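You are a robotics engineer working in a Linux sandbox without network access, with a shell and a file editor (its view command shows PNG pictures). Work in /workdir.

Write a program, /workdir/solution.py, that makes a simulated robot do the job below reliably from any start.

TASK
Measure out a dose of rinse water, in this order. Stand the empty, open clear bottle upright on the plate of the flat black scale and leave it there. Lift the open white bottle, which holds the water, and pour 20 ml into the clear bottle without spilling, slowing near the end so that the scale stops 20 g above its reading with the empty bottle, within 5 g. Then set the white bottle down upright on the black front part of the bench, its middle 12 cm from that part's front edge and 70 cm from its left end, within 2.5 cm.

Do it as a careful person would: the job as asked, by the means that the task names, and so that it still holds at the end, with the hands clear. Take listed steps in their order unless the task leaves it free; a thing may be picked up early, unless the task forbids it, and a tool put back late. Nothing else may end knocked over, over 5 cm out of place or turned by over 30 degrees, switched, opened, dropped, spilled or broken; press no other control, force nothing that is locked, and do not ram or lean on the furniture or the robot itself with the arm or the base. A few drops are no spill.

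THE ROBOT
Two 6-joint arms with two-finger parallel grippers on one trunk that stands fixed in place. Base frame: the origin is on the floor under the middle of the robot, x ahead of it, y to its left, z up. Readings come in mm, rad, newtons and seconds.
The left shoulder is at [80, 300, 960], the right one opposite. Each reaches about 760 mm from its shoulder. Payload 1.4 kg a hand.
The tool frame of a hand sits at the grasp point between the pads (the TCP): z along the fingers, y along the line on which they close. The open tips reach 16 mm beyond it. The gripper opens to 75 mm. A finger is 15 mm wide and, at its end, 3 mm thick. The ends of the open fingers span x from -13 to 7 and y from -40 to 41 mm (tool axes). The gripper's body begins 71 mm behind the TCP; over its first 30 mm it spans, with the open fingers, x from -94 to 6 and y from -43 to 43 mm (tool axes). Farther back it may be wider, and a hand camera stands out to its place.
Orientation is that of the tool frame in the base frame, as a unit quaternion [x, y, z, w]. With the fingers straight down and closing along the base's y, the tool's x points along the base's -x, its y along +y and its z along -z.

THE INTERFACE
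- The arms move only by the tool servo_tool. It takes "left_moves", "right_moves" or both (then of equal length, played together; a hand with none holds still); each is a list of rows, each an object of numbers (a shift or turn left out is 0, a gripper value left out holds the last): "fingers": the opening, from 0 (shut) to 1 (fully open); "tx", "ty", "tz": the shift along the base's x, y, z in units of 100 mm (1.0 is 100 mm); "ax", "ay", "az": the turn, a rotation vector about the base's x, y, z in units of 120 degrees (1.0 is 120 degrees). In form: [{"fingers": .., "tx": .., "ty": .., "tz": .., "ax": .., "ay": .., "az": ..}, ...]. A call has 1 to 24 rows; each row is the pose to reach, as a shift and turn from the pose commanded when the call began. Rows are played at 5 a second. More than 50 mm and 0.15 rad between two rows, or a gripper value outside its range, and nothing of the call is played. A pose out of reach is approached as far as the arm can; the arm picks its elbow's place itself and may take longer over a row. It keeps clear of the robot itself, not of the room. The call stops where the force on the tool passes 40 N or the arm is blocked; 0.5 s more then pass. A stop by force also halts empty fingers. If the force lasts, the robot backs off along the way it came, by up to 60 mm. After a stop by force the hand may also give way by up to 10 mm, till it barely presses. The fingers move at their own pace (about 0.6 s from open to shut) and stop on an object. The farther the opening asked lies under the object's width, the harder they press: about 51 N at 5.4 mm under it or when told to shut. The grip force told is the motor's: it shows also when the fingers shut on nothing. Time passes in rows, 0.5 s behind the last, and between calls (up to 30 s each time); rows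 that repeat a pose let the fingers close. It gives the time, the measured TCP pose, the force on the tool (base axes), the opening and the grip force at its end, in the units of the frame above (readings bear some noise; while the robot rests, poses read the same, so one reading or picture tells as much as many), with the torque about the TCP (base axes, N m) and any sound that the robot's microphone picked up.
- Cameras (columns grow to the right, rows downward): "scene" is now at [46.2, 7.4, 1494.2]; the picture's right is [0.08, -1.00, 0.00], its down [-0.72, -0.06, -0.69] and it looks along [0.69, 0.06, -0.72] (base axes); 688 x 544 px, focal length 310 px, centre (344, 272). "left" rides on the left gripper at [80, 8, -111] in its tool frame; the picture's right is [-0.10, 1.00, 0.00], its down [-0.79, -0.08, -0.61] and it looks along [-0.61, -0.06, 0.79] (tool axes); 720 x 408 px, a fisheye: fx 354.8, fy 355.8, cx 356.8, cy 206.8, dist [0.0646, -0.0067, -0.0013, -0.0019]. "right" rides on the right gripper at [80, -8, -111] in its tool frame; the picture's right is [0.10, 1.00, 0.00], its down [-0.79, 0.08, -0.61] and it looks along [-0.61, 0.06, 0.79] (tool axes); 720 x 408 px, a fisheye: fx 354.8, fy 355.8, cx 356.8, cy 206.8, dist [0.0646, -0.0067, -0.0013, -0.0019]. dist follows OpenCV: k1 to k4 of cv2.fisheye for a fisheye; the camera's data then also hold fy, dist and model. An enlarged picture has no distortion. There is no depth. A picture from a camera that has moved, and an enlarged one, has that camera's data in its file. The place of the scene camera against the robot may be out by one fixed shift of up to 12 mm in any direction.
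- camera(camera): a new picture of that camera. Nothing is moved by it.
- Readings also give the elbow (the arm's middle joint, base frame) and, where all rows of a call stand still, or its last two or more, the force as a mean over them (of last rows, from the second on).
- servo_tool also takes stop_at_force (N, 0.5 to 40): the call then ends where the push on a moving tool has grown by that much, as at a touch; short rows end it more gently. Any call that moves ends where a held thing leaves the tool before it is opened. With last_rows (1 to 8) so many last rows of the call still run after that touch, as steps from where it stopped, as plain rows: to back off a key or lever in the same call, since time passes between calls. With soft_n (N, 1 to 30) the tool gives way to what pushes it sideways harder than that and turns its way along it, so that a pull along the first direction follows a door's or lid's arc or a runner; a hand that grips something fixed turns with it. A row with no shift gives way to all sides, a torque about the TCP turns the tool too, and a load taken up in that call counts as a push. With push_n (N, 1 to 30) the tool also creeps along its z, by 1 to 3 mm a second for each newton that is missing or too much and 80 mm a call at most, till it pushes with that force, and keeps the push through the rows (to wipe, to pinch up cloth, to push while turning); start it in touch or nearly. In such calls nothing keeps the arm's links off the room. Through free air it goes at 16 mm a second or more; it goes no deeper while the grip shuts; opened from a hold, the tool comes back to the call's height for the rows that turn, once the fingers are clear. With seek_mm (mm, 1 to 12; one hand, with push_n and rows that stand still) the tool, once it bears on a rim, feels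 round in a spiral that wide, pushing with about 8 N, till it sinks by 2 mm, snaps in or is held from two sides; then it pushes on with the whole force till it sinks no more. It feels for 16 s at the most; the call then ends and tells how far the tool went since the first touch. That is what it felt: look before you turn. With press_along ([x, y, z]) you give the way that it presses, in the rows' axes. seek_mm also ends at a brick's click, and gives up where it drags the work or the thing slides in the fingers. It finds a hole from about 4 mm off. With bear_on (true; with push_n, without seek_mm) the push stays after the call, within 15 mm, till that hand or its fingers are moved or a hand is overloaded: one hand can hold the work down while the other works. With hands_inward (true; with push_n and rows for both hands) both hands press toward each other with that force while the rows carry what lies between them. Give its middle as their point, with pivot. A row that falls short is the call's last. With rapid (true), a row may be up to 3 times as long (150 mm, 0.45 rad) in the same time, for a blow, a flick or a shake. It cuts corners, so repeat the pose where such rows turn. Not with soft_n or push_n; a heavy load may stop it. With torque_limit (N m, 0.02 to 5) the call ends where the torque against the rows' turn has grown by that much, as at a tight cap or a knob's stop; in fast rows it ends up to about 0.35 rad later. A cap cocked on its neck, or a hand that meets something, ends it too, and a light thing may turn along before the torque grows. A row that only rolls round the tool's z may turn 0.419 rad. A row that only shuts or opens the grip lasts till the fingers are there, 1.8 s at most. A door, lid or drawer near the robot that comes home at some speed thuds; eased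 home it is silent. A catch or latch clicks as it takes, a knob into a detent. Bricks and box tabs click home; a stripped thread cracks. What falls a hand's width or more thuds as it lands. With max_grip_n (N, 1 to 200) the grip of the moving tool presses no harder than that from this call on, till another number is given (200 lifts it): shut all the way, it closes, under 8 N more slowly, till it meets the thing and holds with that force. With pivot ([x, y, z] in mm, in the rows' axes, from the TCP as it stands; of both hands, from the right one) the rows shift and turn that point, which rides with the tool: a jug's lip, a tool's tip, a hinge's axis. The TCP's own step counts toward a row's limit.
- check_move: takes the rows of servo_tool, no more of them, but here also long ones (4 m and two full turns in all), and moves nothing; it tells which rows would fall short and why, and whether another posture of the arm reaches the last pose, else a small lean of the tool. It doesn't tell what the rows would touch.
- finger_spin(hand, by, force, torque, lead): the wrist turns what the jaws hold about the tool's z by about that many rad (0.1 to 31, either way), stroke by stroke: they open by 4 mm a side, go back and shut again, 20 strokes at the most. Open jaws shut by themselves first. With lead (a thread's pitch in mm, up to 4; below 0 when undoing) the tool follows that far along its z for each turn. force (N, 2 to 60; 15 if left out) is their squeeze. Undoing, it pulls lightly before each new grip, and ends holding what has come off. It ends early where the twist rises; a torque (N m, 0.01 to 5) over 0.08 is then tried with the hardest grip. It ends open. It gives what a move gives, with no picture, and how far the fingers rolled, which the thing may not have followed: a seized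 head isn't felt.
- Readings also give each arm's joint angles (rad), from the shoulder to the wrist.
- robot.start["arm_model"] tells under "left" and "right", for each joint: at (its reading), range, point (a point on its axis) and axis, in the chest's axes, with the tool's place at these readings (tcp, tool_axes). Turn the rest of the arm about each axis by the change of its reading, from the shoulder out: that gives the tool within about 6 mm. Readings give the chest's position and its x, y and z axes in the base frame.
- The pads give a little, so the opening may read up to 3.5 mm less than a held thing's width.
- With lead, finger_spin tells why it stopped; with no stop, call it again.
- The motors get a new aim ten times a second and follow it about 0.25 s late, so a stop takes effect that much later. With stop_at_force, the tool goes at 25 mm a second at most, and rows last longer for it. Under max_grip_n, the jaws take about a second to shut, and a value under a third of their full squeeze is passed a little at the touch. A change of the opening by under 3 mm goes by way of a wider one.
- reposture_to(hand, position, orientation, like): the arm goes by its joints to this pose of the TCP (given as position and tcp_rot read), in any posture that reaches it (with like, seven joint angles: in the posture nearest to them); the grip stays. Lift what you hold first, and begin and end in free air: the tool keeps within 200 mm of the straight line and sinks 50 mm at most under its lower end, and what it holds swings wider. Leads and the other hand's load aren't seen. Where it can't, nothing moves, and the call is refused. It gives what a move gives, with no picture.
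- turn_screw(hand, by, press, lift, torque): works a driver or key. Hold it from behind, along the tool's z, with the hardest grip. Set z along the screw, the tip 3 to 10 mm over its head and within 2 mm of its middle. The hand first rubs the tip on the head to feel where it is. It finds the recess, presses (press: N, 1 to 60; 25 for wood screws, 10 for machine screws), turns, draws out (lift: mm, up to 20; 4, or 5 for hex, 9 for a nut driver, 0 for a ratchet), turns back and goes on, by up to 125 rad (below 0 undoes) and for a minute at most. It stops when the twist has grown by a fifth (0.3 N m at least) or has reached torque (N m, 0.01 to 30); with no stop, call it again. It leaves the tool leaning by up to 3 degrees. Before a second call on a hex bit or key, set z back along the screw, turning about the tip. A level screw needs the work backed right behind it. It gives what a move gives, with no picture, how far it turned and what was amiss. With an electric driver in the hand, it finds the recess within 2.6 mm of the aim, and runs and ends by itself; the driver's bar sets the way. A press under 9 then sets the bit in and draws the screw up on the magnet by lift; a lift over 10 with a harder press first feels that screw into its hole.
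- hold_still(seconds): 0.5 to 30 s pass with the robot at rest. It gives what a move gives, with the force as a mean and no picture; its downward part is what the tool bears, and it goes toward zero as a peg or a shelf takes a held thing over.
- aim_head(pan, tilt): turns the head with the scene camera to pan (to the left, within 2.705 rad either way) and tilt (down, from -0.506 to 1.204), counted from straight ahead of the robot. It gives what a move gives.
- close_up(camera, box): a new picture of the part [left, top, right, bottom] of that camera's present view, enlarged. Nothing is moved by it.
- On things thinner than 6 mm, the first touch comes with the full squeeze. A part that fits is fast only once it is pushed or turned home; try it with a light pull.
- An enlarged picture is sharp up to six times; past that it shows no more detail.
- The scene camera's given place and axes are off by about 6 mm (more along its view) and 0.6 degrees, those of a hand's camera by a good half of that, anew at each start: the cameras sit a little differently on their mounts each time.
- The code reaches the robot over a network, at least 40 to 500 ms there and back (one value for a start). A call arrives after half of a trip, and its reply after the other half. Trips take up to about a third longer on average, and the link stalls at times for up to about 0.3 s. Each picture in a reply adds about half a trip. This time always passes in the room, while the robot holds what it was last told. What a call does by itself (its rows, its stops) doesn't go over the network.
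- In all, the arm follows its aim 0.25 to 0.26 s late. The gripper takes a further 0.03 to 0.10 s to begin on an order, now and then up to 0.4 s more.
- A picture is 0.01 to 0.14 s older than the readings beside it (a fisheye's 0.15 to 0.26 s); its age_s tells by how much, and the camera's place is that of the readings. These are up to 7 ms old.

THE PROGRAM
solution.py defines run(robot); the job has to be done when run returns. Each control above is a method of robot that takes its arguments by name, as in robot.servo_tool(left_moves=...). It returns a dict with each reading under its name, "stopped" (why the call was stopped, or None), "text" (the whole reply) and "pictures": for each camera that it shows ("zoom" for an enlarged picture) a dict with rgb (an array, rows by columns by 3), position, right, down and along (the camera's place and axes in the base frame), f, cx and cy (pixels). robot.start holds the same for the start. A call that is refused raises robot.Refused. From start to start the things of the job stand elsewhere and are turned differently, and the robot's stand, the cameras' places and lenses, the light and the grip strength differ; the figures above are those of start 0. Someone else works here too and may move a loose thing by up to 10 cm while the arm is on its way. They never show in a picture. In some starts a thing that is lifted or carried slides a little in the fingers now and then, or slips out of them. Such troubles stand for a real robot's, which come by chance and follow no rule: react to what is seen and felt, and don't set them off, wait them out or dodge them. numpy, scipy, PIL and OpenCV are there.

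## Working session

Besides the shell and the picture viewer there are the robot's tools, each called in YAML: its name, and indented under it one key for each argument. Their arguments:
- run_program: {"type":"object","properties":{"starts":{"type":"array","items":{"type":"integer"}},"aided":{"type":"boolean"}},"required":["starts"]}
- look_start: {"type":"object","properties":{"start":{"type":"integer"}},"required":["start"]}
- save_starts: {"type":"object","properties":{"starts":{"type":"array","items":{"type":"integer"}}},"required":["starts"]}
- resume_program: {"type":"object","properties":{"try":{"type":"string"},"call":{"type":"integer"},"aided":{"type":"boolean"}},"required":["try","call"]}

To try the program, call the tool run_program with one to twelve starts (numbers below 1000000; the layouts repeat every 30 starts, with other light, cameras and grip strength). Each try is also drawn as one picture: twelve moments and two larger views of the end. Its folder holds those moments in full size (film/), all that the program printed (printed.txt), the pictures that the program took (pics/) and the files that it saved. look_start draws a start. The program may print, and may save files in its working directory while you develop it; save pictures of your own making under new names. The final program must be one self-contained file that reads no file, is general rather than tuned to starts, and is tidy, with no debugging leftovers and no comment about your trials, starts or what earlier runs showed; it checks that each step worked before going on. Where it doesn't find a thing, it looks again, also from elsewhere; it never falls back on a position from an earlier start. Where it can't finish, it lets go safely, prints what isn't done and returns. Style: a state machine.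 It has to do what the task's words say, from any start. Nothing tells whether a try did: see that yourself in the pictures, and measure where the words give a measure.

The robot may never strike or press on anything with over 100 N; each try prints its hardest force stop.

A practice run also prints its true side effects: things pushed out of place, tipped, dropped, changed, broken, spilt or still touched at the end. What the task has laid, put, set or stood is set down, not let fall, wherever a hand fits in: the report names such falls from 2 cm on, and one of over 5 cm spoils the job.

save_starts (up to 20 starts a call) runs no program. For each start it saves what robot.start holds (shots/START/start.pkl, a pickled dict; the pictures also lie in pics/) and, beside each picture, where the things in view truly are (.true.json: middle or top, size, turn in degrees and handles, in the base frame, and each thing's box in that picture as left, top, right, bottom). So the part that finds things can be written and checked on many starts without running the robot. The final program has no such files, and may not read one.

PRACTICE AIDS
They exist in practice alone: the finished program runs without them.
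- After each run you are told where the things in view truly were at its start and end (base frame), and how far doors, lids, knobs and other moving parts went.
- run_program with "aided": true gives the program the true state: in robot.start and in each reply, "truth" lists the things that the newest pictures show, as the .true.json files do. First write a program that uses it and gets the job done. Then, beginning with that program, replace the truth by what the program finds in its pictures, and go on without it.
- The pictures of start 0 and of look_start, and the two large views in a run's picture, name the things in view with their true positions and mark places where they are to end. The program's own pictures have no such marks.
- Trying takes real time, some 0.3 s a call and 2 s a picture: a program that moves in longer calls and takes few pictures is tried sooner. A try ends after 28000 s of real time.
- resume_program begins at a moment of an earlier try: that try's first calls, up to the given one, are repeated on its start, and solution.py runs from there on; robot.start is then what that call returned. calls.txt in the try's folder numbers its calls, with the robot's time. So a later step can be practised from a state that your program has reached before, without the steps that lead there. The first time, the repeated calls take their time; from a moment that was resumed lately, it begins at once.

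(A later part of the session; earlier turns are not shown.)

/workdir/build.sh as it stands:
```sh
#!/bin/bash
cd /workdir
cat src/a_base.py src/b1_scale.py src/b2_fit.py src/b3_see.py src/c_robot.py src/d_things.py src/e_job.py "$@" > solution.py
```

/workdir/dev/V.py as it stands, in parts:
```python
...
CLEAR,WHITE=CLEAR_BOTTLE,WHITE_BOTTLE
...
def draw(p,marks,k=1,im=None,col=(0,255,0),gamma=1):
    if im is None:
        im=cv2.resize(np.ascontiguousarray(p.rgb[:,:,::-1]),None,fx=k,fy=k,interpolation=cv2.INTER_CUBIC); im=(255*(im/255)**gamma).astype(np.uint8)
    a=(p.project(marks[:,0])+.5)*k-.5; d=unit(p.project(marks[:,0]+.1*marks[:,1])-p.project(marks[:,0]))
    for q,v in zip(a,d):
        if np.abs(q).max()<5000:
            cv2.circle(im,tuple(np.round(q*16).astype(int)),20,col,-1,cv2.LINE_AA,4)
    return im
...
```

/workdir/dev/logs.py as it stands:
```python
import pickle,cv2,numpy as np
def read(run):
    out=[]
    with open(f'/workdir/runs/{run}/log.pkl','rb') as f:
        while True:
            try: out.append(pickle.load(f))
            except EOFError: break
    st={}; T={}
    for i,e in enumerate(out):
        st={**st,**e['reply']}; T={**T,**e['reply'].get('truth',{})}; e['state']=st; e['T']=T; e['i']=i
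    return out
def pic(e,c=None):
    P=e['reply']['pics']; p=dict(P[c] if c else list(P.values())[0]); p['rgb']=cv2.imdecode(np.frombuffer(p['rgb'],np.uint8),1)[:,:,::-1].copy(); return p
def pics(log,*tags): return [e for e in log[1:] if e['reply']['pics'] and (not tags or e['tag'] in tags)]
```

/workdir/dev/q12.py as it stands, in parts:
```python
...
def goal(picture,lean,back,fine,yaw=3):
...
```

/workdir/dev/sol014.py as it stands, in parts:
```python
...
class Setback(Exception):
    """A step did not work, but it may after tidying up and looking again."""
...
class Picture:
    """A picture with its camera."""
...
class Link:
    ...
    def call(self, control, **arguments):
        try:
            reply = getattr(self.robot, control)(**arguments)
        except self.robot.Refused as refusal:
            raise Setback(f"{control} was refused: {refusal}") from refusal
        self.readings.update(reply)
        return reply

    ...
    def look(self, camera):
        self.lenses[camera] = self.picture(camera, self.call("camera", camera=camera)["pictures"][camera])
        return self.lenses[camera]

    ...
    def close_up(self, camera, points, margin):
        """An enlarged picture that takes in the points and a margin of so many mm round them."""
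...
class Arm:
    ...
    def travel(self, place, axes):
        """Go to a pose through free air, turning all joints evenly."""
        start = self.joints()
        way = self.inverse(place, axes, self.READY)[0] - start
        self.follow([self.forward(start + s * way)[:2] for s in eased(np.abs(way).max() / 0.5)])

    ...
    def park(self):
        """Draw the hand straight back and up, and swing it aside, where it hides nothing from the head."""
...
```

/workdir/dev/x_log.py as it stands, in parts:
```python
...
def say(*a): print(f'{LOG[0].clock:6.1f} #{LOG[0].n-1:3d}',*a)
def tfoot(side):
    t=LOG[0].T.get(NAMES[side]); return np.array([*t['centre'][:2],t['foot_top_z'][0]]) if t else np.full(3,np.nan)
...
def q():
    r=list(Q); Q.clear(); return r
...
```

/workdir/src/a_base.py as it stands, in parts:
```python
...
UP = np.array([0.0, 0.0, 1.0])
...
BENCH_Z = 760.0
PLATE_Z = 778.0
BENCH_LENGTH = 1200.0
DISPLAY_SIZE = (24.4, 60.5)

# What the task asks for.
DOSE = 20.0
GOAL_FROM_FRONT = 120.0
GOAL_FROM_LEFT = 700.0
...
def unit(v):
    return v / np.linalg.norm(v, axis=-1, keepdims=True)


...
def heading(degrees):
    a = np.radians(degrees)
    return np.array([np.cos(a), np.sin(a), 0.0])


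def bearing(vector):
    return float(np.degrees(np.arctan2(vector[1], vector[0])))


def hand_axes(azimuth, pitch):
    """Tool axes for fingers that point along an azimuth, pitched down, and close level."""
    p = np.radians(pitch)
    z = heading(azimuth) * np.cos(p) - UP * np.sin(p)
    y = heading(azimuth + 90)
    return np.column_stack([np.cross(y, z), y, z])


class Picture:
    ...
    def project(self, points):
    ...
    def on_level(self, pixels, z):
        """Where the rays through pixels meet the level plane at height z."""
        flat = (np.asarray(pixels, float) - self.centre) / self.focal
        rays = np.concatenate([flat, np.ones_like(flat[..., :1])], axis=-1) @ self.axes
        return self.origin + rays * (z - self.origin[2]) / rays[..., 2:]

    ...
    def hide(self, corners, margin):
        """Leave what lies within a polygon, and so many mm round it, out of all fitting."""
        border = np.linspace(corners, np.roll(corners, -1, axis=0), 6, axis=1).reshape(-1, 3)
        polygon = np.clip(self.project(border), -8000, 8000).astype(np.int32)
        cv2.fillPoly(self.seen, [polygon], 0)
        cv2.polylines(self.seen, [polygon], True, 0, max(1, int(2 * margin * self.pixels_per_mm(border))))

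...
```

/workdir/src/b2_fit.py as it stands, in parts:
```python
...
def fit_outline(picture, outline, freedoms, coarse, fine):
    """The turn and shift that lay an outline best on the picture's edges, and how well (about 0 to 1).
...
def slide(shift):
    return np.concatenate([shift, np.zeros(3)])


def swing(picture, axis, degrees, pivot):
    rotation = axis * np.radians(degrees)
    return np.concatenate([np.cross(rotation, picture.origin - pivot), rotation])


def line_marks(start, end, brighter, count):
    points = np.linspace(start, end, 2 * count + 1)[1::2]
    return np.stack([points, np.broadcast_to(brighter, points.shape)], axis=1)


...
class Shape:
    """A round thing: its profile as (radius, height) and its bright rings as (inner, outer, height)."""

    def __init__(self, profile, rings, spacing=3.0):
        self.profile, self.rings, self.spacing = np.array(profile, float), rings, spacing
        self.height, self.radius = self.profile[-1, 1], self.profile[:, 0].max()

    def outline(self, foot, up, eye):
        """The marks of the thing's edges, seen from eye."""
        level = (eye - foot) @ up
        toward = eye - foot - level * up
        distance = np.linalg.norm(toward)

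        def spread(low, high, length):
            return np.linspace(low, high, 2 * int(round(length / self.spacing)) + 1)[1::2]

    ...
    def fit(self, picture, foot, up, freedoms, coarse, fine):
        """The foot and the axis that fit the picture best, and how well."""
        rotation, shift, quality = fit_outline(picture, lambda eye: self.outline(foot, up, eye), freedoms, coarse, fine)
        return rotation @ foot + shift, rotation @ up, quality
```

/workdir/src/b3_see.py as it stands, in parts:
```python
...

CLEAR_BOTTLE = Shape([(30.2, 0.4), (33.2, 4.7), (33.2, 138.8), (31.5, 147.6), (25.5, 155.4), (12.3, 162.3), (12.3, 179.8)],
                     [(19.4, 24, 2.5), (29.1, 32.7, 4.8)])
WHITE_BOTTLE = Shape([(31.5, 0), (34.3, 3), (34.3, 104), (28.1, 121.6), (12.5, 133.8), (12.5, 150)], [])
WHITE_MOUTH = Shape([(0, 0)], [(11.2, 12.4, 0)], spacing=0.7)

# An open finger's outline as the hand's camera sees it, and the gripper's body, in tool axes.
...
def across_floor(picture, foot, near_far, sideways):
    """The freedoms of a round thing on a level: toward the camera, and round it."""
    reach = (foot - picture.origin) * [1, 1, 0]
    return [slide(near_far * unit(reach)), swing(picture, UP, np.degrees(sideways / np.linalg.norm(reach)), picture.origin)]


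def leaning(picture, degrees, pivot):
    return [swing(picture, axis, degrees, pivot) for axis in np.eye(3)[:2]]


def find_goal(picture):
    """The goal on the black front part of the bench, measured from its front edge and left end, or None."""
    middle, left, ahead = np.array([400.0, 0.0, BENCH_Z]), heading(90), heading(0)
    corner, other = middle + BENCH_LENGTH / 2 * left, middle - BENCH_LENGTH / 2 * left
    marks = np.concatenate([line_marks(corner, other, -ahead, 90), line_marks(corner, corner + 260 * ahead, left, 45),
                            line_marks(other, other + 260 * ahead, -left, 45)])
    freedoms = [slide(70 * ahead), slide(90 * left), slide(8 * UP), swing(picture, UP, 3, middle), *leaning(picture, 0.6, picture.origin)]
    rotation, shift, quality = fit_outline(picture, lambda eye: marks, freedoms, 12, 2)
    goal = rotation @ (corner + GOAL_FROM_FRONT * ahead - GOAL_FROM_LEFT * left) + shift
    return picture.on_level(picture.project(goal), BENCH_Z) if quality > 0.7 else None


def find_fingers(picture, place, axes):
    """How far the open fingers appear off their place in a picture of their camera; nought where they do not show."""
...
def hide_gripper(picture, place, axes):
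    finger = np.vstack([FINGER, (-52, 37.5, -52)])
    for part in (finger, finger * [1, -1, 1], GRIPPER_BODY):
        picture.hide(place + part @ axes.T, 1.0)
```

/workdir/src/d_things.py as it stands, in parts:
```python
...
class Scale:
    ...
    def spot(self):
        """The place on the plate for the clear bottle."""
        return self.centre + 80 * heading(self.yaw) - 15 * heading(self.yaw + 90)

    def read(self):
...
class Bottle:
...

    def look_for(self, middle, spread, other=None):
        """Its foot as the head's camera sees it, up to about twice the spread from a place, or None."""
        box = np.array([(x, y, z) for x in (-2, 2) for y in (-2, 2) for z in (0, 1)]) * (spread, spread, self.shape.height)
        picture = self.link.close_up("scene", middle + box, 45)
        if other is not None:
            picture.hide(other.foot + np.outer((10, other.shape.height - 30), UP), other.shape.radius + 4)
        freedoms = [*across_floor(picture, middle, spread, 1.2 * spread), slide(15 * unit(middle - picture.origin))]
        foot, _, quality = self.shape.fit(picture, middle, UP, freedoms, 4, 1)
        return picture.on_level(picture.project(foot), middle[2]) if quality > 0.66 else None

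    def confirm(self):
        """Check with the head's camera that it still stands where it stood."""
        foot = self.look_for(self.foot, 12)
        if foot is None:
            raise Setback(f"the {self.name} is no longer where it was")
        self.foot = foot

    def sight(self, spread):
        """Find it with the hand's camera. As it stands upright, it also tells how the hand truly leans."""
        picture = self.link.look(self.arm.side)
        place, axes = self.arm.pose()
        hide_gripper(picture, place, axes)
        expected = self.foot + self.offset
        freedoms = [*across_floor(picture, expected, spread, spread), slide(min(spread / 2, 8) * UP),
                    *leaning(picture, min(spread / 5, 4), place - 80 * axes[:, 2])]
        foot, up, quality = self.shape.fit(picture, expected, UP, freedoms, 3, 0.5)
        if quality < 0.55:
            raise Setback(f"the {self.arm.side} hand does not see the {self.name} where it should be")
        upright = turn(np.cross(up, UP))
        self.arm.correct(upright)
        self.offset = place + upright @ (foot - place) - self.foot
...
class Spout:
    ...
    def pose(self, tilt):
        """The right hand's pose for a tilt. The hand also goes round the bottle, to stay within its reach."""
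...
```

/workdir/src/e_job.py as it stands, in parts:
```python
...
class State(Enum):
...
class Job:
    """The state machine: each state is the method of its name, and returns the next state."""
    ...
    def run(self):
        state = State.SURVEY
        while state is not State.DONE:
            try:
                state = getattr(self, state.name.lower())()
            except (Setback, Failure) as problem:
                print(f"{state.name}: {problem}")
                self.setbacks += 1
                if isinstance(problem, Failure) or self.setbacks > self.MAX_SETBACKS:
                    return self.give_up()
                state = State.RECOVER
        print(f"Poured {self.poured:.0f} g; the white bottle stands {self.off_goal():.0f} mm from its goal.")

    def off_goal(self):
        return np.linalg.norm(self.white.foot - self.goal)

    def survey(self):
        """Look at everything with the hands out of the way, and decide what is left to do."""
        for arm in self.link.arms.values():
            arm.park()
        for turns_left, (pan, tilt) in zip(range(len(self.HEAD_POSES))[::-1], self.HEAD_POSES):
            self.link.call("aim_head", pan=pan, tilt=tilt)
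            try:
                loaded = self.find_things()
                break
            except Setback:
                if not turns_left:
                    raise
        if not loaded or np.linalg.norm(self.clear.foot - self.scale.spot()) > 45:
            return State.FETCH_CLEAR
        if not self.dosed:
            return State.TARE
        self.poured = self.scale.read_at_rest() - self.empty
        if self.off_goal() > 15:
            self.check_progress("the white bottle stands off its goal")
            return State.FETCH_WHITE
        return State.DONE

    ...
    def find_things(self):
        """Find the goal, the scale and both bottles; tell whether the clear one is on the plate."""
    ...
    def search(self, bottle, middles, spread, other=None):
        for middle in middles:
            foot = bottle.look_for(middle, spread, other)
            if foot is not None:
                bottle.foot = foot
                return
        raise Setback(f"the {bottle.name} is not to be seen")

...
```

```bash
cd /workdir && python - <<'E'
def sub(f,a,b):
    s=open(f).read(); assert s.count(a)==1,(f,a,s.count(a)); open(f,'w').write(s.replace(a,b))
s=open('src/b3_see.py').read()
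old=s[s.index("    middle, left, ahead = np.array([400.0"):s.index("    rotation, shift, quality = fit_outline(picture, lambda eye: marks, freedoms, 12, 2)")]
sub('src/b3_see.py',old,'''    middle, left, ahead = np.array([400.0, 0.0, BENCH_Z]), heading(90), heading(0)
    corner, other = middle + BENCH_LENGTH / 2 * left, middle - BENCH_LENGTH / 2 * left
    far_corner, far_other = corner + BLACK_DEPTHS[0] * ahead, other + BLACK_DEPTHS[1] * ahead
    marks = np.concatenate([line_marks(corner, other, -ahead, 90),
                            line_marks(corner, far_corner, left, 45),
                            line_marks(other, far_other, -left, 45),
                            line_marks(far_corner, far_corner - 400 * left, ahead, 30),
                            line_marks(far_other, far_other + 500 * left, ahead, 30)])
    freedoms = [slide(70 * ahead), slide(90 * left), slide(8 * UP), swing(picture, UP, 3, middle),
                *leaning(picture, 1.0, picture.origin)]
''')
sub('src/a_base.py','BENCH_LENGTH = 1200.0\n','BENCH_LENGTH = 1200.0\nBLACK_DEPTHS = (274.0, 260.0)  # of the front part: at its left end, and at its right end up to the mat\n')
sub('src/a_base.py','DOSE = 20.0\n','DOSE, DOSE_TOLERANCE = 20.0, 5.0\n')
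s=open('src/d_things.py').read()
old=s[s.index("    def look_for(self"):s.index("    def confirm")]
sub('src/d_things.py',old,'''    def look_for(self, middle, spread, other=None):
        """Its foot as the head's camera sees it, up to about twice the spread from a place, or None."""
        box = np.array([(x, y, z) for x in (-2, 2) for y in (-2, 2) for z in (0, 1)])
        picture = self.link.close_up("scene", middle + box * (spread, spread, self.shape.height), 45)
        if other is not None:
            other.hide_in(picture, 4)
        freedoms = [*across_floor(picture, middle, spread, 1.2 * spread), slide(15 * unit(middle - picture.origin))]
        foot, _, quality = self.shape.fit(picture, middle, UP, freedoms, 4, 1)
        needed = np.interp(spread, (25, 85), (0.5, 0.66))  # a wider search meets better chance matches
        return picture.on_level(picture.project(foot), middle[2]) if quality > needed else None

    def scout(self, middle, spread, other=None):
        """Search with the hand's camera from above, and let the head's look closely where that has found it."""
        azimuth = bearing(middle - self.arm.base)
        self.arm.travel((middle - 220 * heading(azimuth)) * [1, 1, 0] + 1020 * UP, hand_axes(azimuth, 75))
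        picture = self.link.look(self.arm.side)
        hide_gripper(picture, *self.arm.pose())
        if other is not None:
            other.hide_in(picture, 25)
        freedoms = [*across_floor(picture, middle, spread, spread), slide(8 * UP), *leaning(picture, 2, picture.origin)]
        foot, _, quality = self.shape.fit(picture, middle, UP, freedoms, 5, 1.5)
        self.arm.park()
        if quality < 0.6:
            return None
        return self.look_for(picture.on_level(picture.project(foot), middle[2]), 25, other)

    def hide_in(self, picture, margin):
        picture.hide(self.foot + np.outer((10, self.shape.height - 30), UP), self.shape.radius + margin)

''')
sub('src/e_job.py','''        for middle in middles:
            foot = bottle.look_for(middle, spread, other)
            if foot is not None:
                bottle.foot = foot
                return
''','''        for look in (bottle.look_for, bottle.scout):
            for middle in middles:
                foot = look(middle, spread, other)
                if foot is not None:
                    bottle.foot = foot
                    return
''')
sub('src/e_job.py','if self.off_goal() > 15:','if self.off_goal() > 12:')
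sub('src/e_job.py','''mm from its goal.")
''','''mm from its goal.")
        if abs(self.poured - DOSE) > DOSE_TOLERANCE:
            print("Not done: the dose is not within its tolerance.")
''')
E
cat > dev/x_e3.py <<'E'

def survey(self):
    for arm in self.link.arms.values(): arm.park()
    self.link.call('aim_head',pan=0.0,tilt=0.9); self.find_things()
    beside = self.scale.spot() * [1, 1, 0] + BENCH_Z * UP
    for b,o,ys in ((self.white,None,(-180,-330)),(self.clear,self.white,(210,360))):
        for y in ys: r=b.scout(beside+(0,y,0),85,o); say('scout',b.name,y,q(),None if r is None else r-tfoot(b.arm.side))
    return State.DONE
Job.survey=survey
E
./build.sh dev/x_log.py dev/x_e3.py
```

```text
(no output)
```

run_program:
  starts: [10,11]
  aided: true

```text
start 10: the program ran to its end; ended at 67 s after 30 calls; force stops 0; side effects: none; picture: runs/016_start10/film.png
truly, at the start (base frame, mm): clear spray bottle middle [513.0, 254.0, 850.0], turned -158.0 degrees; parcel scale pan top [518.0, 96.0, 778.0], turned -90.0 degrees; alcohol refill bottle middle [542.0, -83.0, 835.0], turned -28.0 degrees; repair bench top [790.0, -40.0, 760.0], turned -90.0 degrees; red refill cap middle [550.0, -250.0, 768.0], turned -90.0 degrees; parcel scale middle [500.0, 96.0, 769.0], turned -90.0 degrees; parcel scale tare button middle [414.0, 41.0, 779.0], slid to -0.0 (shut 0.0, open 2.0); red socket switch middle [700.0, 303.0, 798.0], turned to -12.0 degrees (shut -12.0, open 12.0); spray button middle [626.0, 528.0, 776.0], slid to -0.0 (shut 0.0, open 5.0); steel screw tray middle [675.0, 146.0, 766.0], turned -86.0 degrees; white phone frame middle [727.0, -319.0, 764.0], turned -63.0 degrees; white spray head middle [727.0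, 559.0, 776.0], turned -73.0 degrees; main circuit board middle [741.0, -468.0, 761.0], turned -91.0 degrees; large phone battery middle [782.0, -129.0, 783.0], turned -93.0 degrees; toothbrush middle [780.0, -500.0, 768.0], turned 86.0 degrees; white tablet middle [789.0, -124.0, 773.0], turned -95.0 degrees
truly, at the end (base frame, mm): clear spray bottle middle [513.0, 254.0, 850.0], turned -158.0 degrees; parcel scale pan top [518.0, 96.0, 778.0], turned -90.0 degrees; alcohol refill bottle middle [542.0, -83.0, 835.0], turned -28.0 degrees; repair bench top [790.0, -40.0, 760.0], turned -90.0 degrees
truly, parts that move: parcel scale tare button slides from 0 (shut) to 2 (open) mm: -0 at the start, -0 to -0 on the way, -0 at the end; red socket switch turns from -12 (shut) to 12 (open) degrees: -12 at the start, -12 to -12 on the way, -12 at the end; spray button slides from 0 (shut) to 5 (open) mm: -0 at the start, -0 to -0 on the way, -0 at the end
  17.1 #  9   grams 0 
  17.1 # 10   look_for white bottle 85 [0.92] [-1.4 -5.6  0. ]
  17.1 # 11   look_for clear bottle 85 [1.04] [-5.5 -4.   0. ]
  17.1 # 11   goal err [-1.6 -4.8  0. ] display [408.5  91.  778. ] 0.0
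  32.5 # 16   look_for white bottle 25 [0.89, 0.95] [-1.5 -5.7  0. ]
  32.5 # 16 scout white bottle -180 [] [-1.5 -5.7  0. ]
  44.2 # 20 scout white bottle -330 [0.52] None
   !! 23 servo_tool None [('left hand out of reach, approached as far as the arm can', "row 8 (row 8: the arm would meet the robot's body; short by 2.0 mm and 0.052 rad)")]
  55.7 # 25   look_for clear bottle 25 [0.83, 1.04] [-5.6 -4.   0. ]
  55.7 # 25 scout clear bottle 210 [] [-5.6 -4.   0. ]
  66.4 # 30   look_for clear bottle 25 [1.0, 1.04] [-5.5 -4.  -0. ]
  66.4 # 30 scout clear bottle 360 [] [-5.5 -4.  -0. ]
Poured 0 g; the white bottle stands 100 mm from its goal.
Not done: the dose is not within its tolerance.
  66.4 # 30 END [88 s]

start 11: the program ran to its end; ended at 73 s after 29 calls; force stops 0; side effects: none; picture: runs/016_start11/film.png
truly, at the start (base frame, mm): clear spray bottle middle [555.0, 230.0, 850.0], turned -77.0 degrees; parcel scale pan top [564.0, 20.0, 778.0], turned -90.0 degrees; alcohol refill bottle middle [573.0, -137.0, 835.0], turned 54.0 degrees; repair bench top [790.0, -90.0, 760.0], turned -90.0 degrees; red refill cap middle [550.0, -300.0, 768.0], turned -90.0 degrees; parcel scale tare button middle [460.0, -35.0, 779.0], slid to -0.0 (shut 0.0, open 2.0); spray button middle [626.0, 478.0, 776.0], slid to -0.0 (shut 0.0, open 5.0); red socket switch middle [700.0, 253.0, 798.0], turned to -12.0 degrees (shut -12.0, open 12.0); parcel scale middle [546.0, 20.0, 769.0], turned -90.0 degrees; white spray head middle [727.0, 509.0, 776.0], turned -73.0 degrees; white phone frame middle [727.0, -369.0, 764.0], turned -63.0 degrees; steel screw tray middle [721.0, 70.0, 766.0], turned -86.0 degrees; large phone battery middle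 [782.0, -179.0, 783.0], turned -93.0 degrees; white tablet middle [789.0, -174.0, 773.0], turned -95.0 degrees; opened smartphone middle [793.0, -181.0, 782.0], turned -93.0 degrees; black tablet middle [802.0, -184.0, 764.0], turned -93.0 degrees
truly, at the end (base frame, mm): clear spray bottle middle [555.0, 230.0, 850.0], turned -77.0 degrees; parcel scale pan top [564.0, 20.0, 778.0], turned -90.0 degrees; alcohol refill bottle middle [573.0, -137.0, 835.0], turned 54.0 degrees; repair bench top [790.0, -90.0, 760.0], turned -90.0 degrees
truly, parts that move: parcel scale tare button slides from 0 (shut) to 2 (open) mm: -0 at the start, -0 to -0 on the way, -0 at the end; spray button slides from 0 (shut) to 5 (open) mm: -0 at the start, -0 to -0 on the way, -0 at the end; red socket switch turns from -12 (shut) to 12 (open) degrees: -12 at the start, -12 to -12 on the way, -12 at the end
  17.1 #  8   grams 0 
  17.1 #  9   look_for white bottle 85 [0.83] [ 17.1 -10.5   0. ]
  17.1 # 10   look_for clear bottle 85 [0.74] [20.2 -6.6  0. ]
  17.1 # 10   goal err [15.2 -7.3 -0. ] display [476.  13. 778.] 0.0
  33.6 # 15   look_for white bottle 25 [0.9, 0.87] [ 17.2 -10.4   0. ]
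  33.6 # 15 scout white bottle -180 [] [ 17.2 -10.4   0. ]
  46.0 # 19 scout white bottle -330 [0.55] None
  59.3 # 24   look_for clear bottle 25 [0.66, 0.74] [20.2 -6.6  0. ]
  59.3 # 24 scout clear bottle 210 [] [20.2 -6.6  0. ]
  72.2 # 29   look_for clear bottle 25 [0.86, 0.74] [20.3 -6.6  0. ]
  72.2 # 29 scout clear bottle 360 [] [20.3 -6.6  0. ]
Poured 0 g; the white bottle stands 125 mm from its goal.
Not done: the dose is not within its tolerance.
  72.2 # 29 END [94 s]
```

```bash
cd /workdir && python - <<'E'
s=open('src/d_things.py').read()
a='''        self.arm.travel((middle - 220 * heading(azimuth)) * [1, 1, 0] + 1020 * UP, hand_axes(azimuth, 75))
'''
b='''        reach = max(np.linalg.norm((middle - self.arm.base)[:2]) - 220, 270)
        self.arm.travel((self.arm.base + reach * heading(azimuth)) * [1, 1, 0] + 1020 * UP, hand_axes(azimuth, 72))
'''
assert a in s; open('src/d_things.py','w').write(s.replace(a,b))
E
cat > dev/q9.py <<'E'
from V import *
L=read('016_start11'); e=L[29]; p=Picture(pic(e)); b=CLEAR; t=tfoot(e,b)
middle=t+[20,-6,0]
for size,lean in ((15,0),(30,0),(15,1)):
    f,u,q=b.fit(p,middle,UP,across_floor(p,middle,25,25)+[slide(size*unit(middle-p.origin))]+(leaning(p,lean,middle) if lean else []),4,1); print(f,u*57,q)
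    if size==15 and not lean: im=draw(p,b.outline(f,u,p.origin),k=1.5)
cv2.imwrite('v/a.png',np.hstack([im,cv2.resize(p.rgb[:,:,::-1],None,fx=1.5,fy=1.5)])[:,250:-250])
E
python dev/q9.py
```

```text
[568.3 220.5 769.4] [ 0.  0. 57.] 0.7446511731088974
[568.1 220.4 769.9] [ 0.  0. 57.] 0.7445732436428654
[571.7 222.1 765.2] [-0.8 -0.9 57. ] 0.7743503608203514
```

View /workdir/v/a.png

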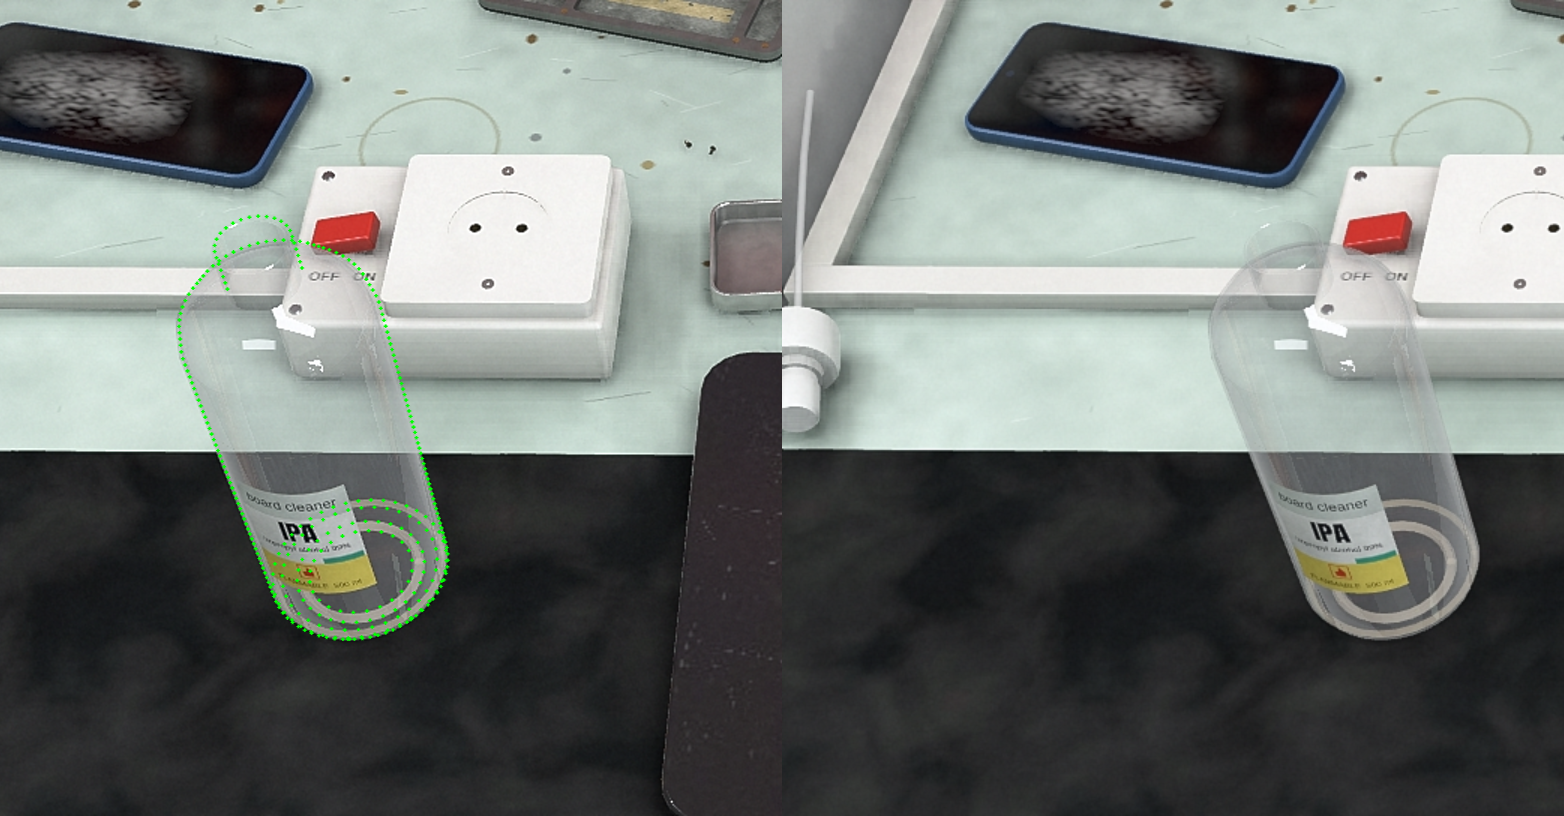

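```bash
cd /workdir && python - <<'E'
def sub(f,a,b):
    s=open(f).read(); assert s.count(a)==1,(f,a,s.count(a)); open(f,'w').write(s.replace(a,b))
sub('src/b2_fit.py','''    """A round thing: its profile as (radius, height) and its bright rings as (inner, outer, height)."""

    def __init__(self, profile, rings, spacing=3.0):
        self.profile, self.rings, self.spacing = np.array(profile, float), rings, spacing
''','''    """A round thing: its profile as (radius, height) and its bright rings as (inner, outer, height).

    A fit whose quality passes `sure` is beyond what other things reach by chance."""

    def __init__(self, profile, rings, sure, spacing=3.0):
        self.profile, self.rings, self.sure, self.spacing = np.array(profile, float), rings, sure, spacing
''')
sub('src/b3_see.py','''CLEAR_BOTTLE = Shape([(30.2, 0.4), (33.2, 4.7), (33.2, 138.8), (31.5, 147.6), (25.5, 155.4), (12.3, 162.3), (12.3, 179.8)],
                     [(19.4, 24, 2.5), (29.1, 32.7, 4.8)])
WHITE_BOTTLE = Shape([(31.5, 0), (34.3, 3), (34.3, 104), (28.1, 121.6), (12.5, 133.8), (12.5, 150)], [])
WHITE_MOUTH = Shape([(0, 0)], [(11.2, 12.4, 0)], spacing=0.7)
''','''CLEAR_BOTTLE = Shape([(30.2, 0.4), (33.2, 4.7), (33.2, 138.8), (31.5, 147.6), (25.5, 155.4), (12.3, 162.3), (12.3, 179.8)],
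                     [(19.4, 24, 2.5), (29.1, 32.7, 4.8)], sure=0.53)
WHITE_BOTTLE = Shape([(31.5, 0), (34.3, 3), (34.3, 104), (28.1, 121.6), (12.5, 133.8), (12.5, 150)], [], sure=0.66)
WHITE_MOUTH = Shape([(0, 0)], [(11.2, 12.4, 0)], sure=0.6, spacing=0.7)
''')
sub('src/d_things.py','needed = np.interp(spread, (25, 85), (0.5, 0.66))  # a wider search meets better chance matches','needed = self.shape.sure * np.interp(spread, (25, 85), (0.8, 1))  # a narrow search meets fewer chance matches')
sub('src/d_things.py','''        if quality < 0.6:
            return None''','''        if quality < self.shape.sure:
            return None''')
sub('src/d_things.py','''        if quality < 0.6:
            raise Setback("the white bottle's mouth''','''        if quality < WHITE_MOUTH.sure:
            raise Setback("the white bottle's mouth''')
E
./build.sh dev/x_log.py; time python dev/mock.py 1 0 2>&1 | tail -8 | cut -c1-200
```

```text
22 228s 82p water 19.8 goal 5 gap 3.6 lip [-0.3  0.3  9.5]  | 
23 229s 83p water 19.8 goal 5 gap 4.1 lip [-0.4  0.5  9.5]  | 
24 231s 84p water 20.1 goal 2 gap 3.6 lip [-0.4  0.5  9.5]  | 
25 231s 84p water 20.5 goal 1 gap 4.2 lip [-0.1  0.4  9.5]  | 
26 233s 86p water 21.2 goal 5 gap 4.6 lip [-0.4  0.4  9.5]  | 
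27 227s 81p water 18.8 goal 4 gap 4.5 lip [-0.3  0.5  9.5]  | 
28 230s 83p water 21.4 goal 4 gap 4.6 lip [-0.3  0.4  9.5]  | 
29 233s 86p water 20.3 goal 1 gap 3.8 lip [-0.   0.3  9.5]  | 
real	0m45.954s
user	0m45.405s
sys	0m0.144s
```

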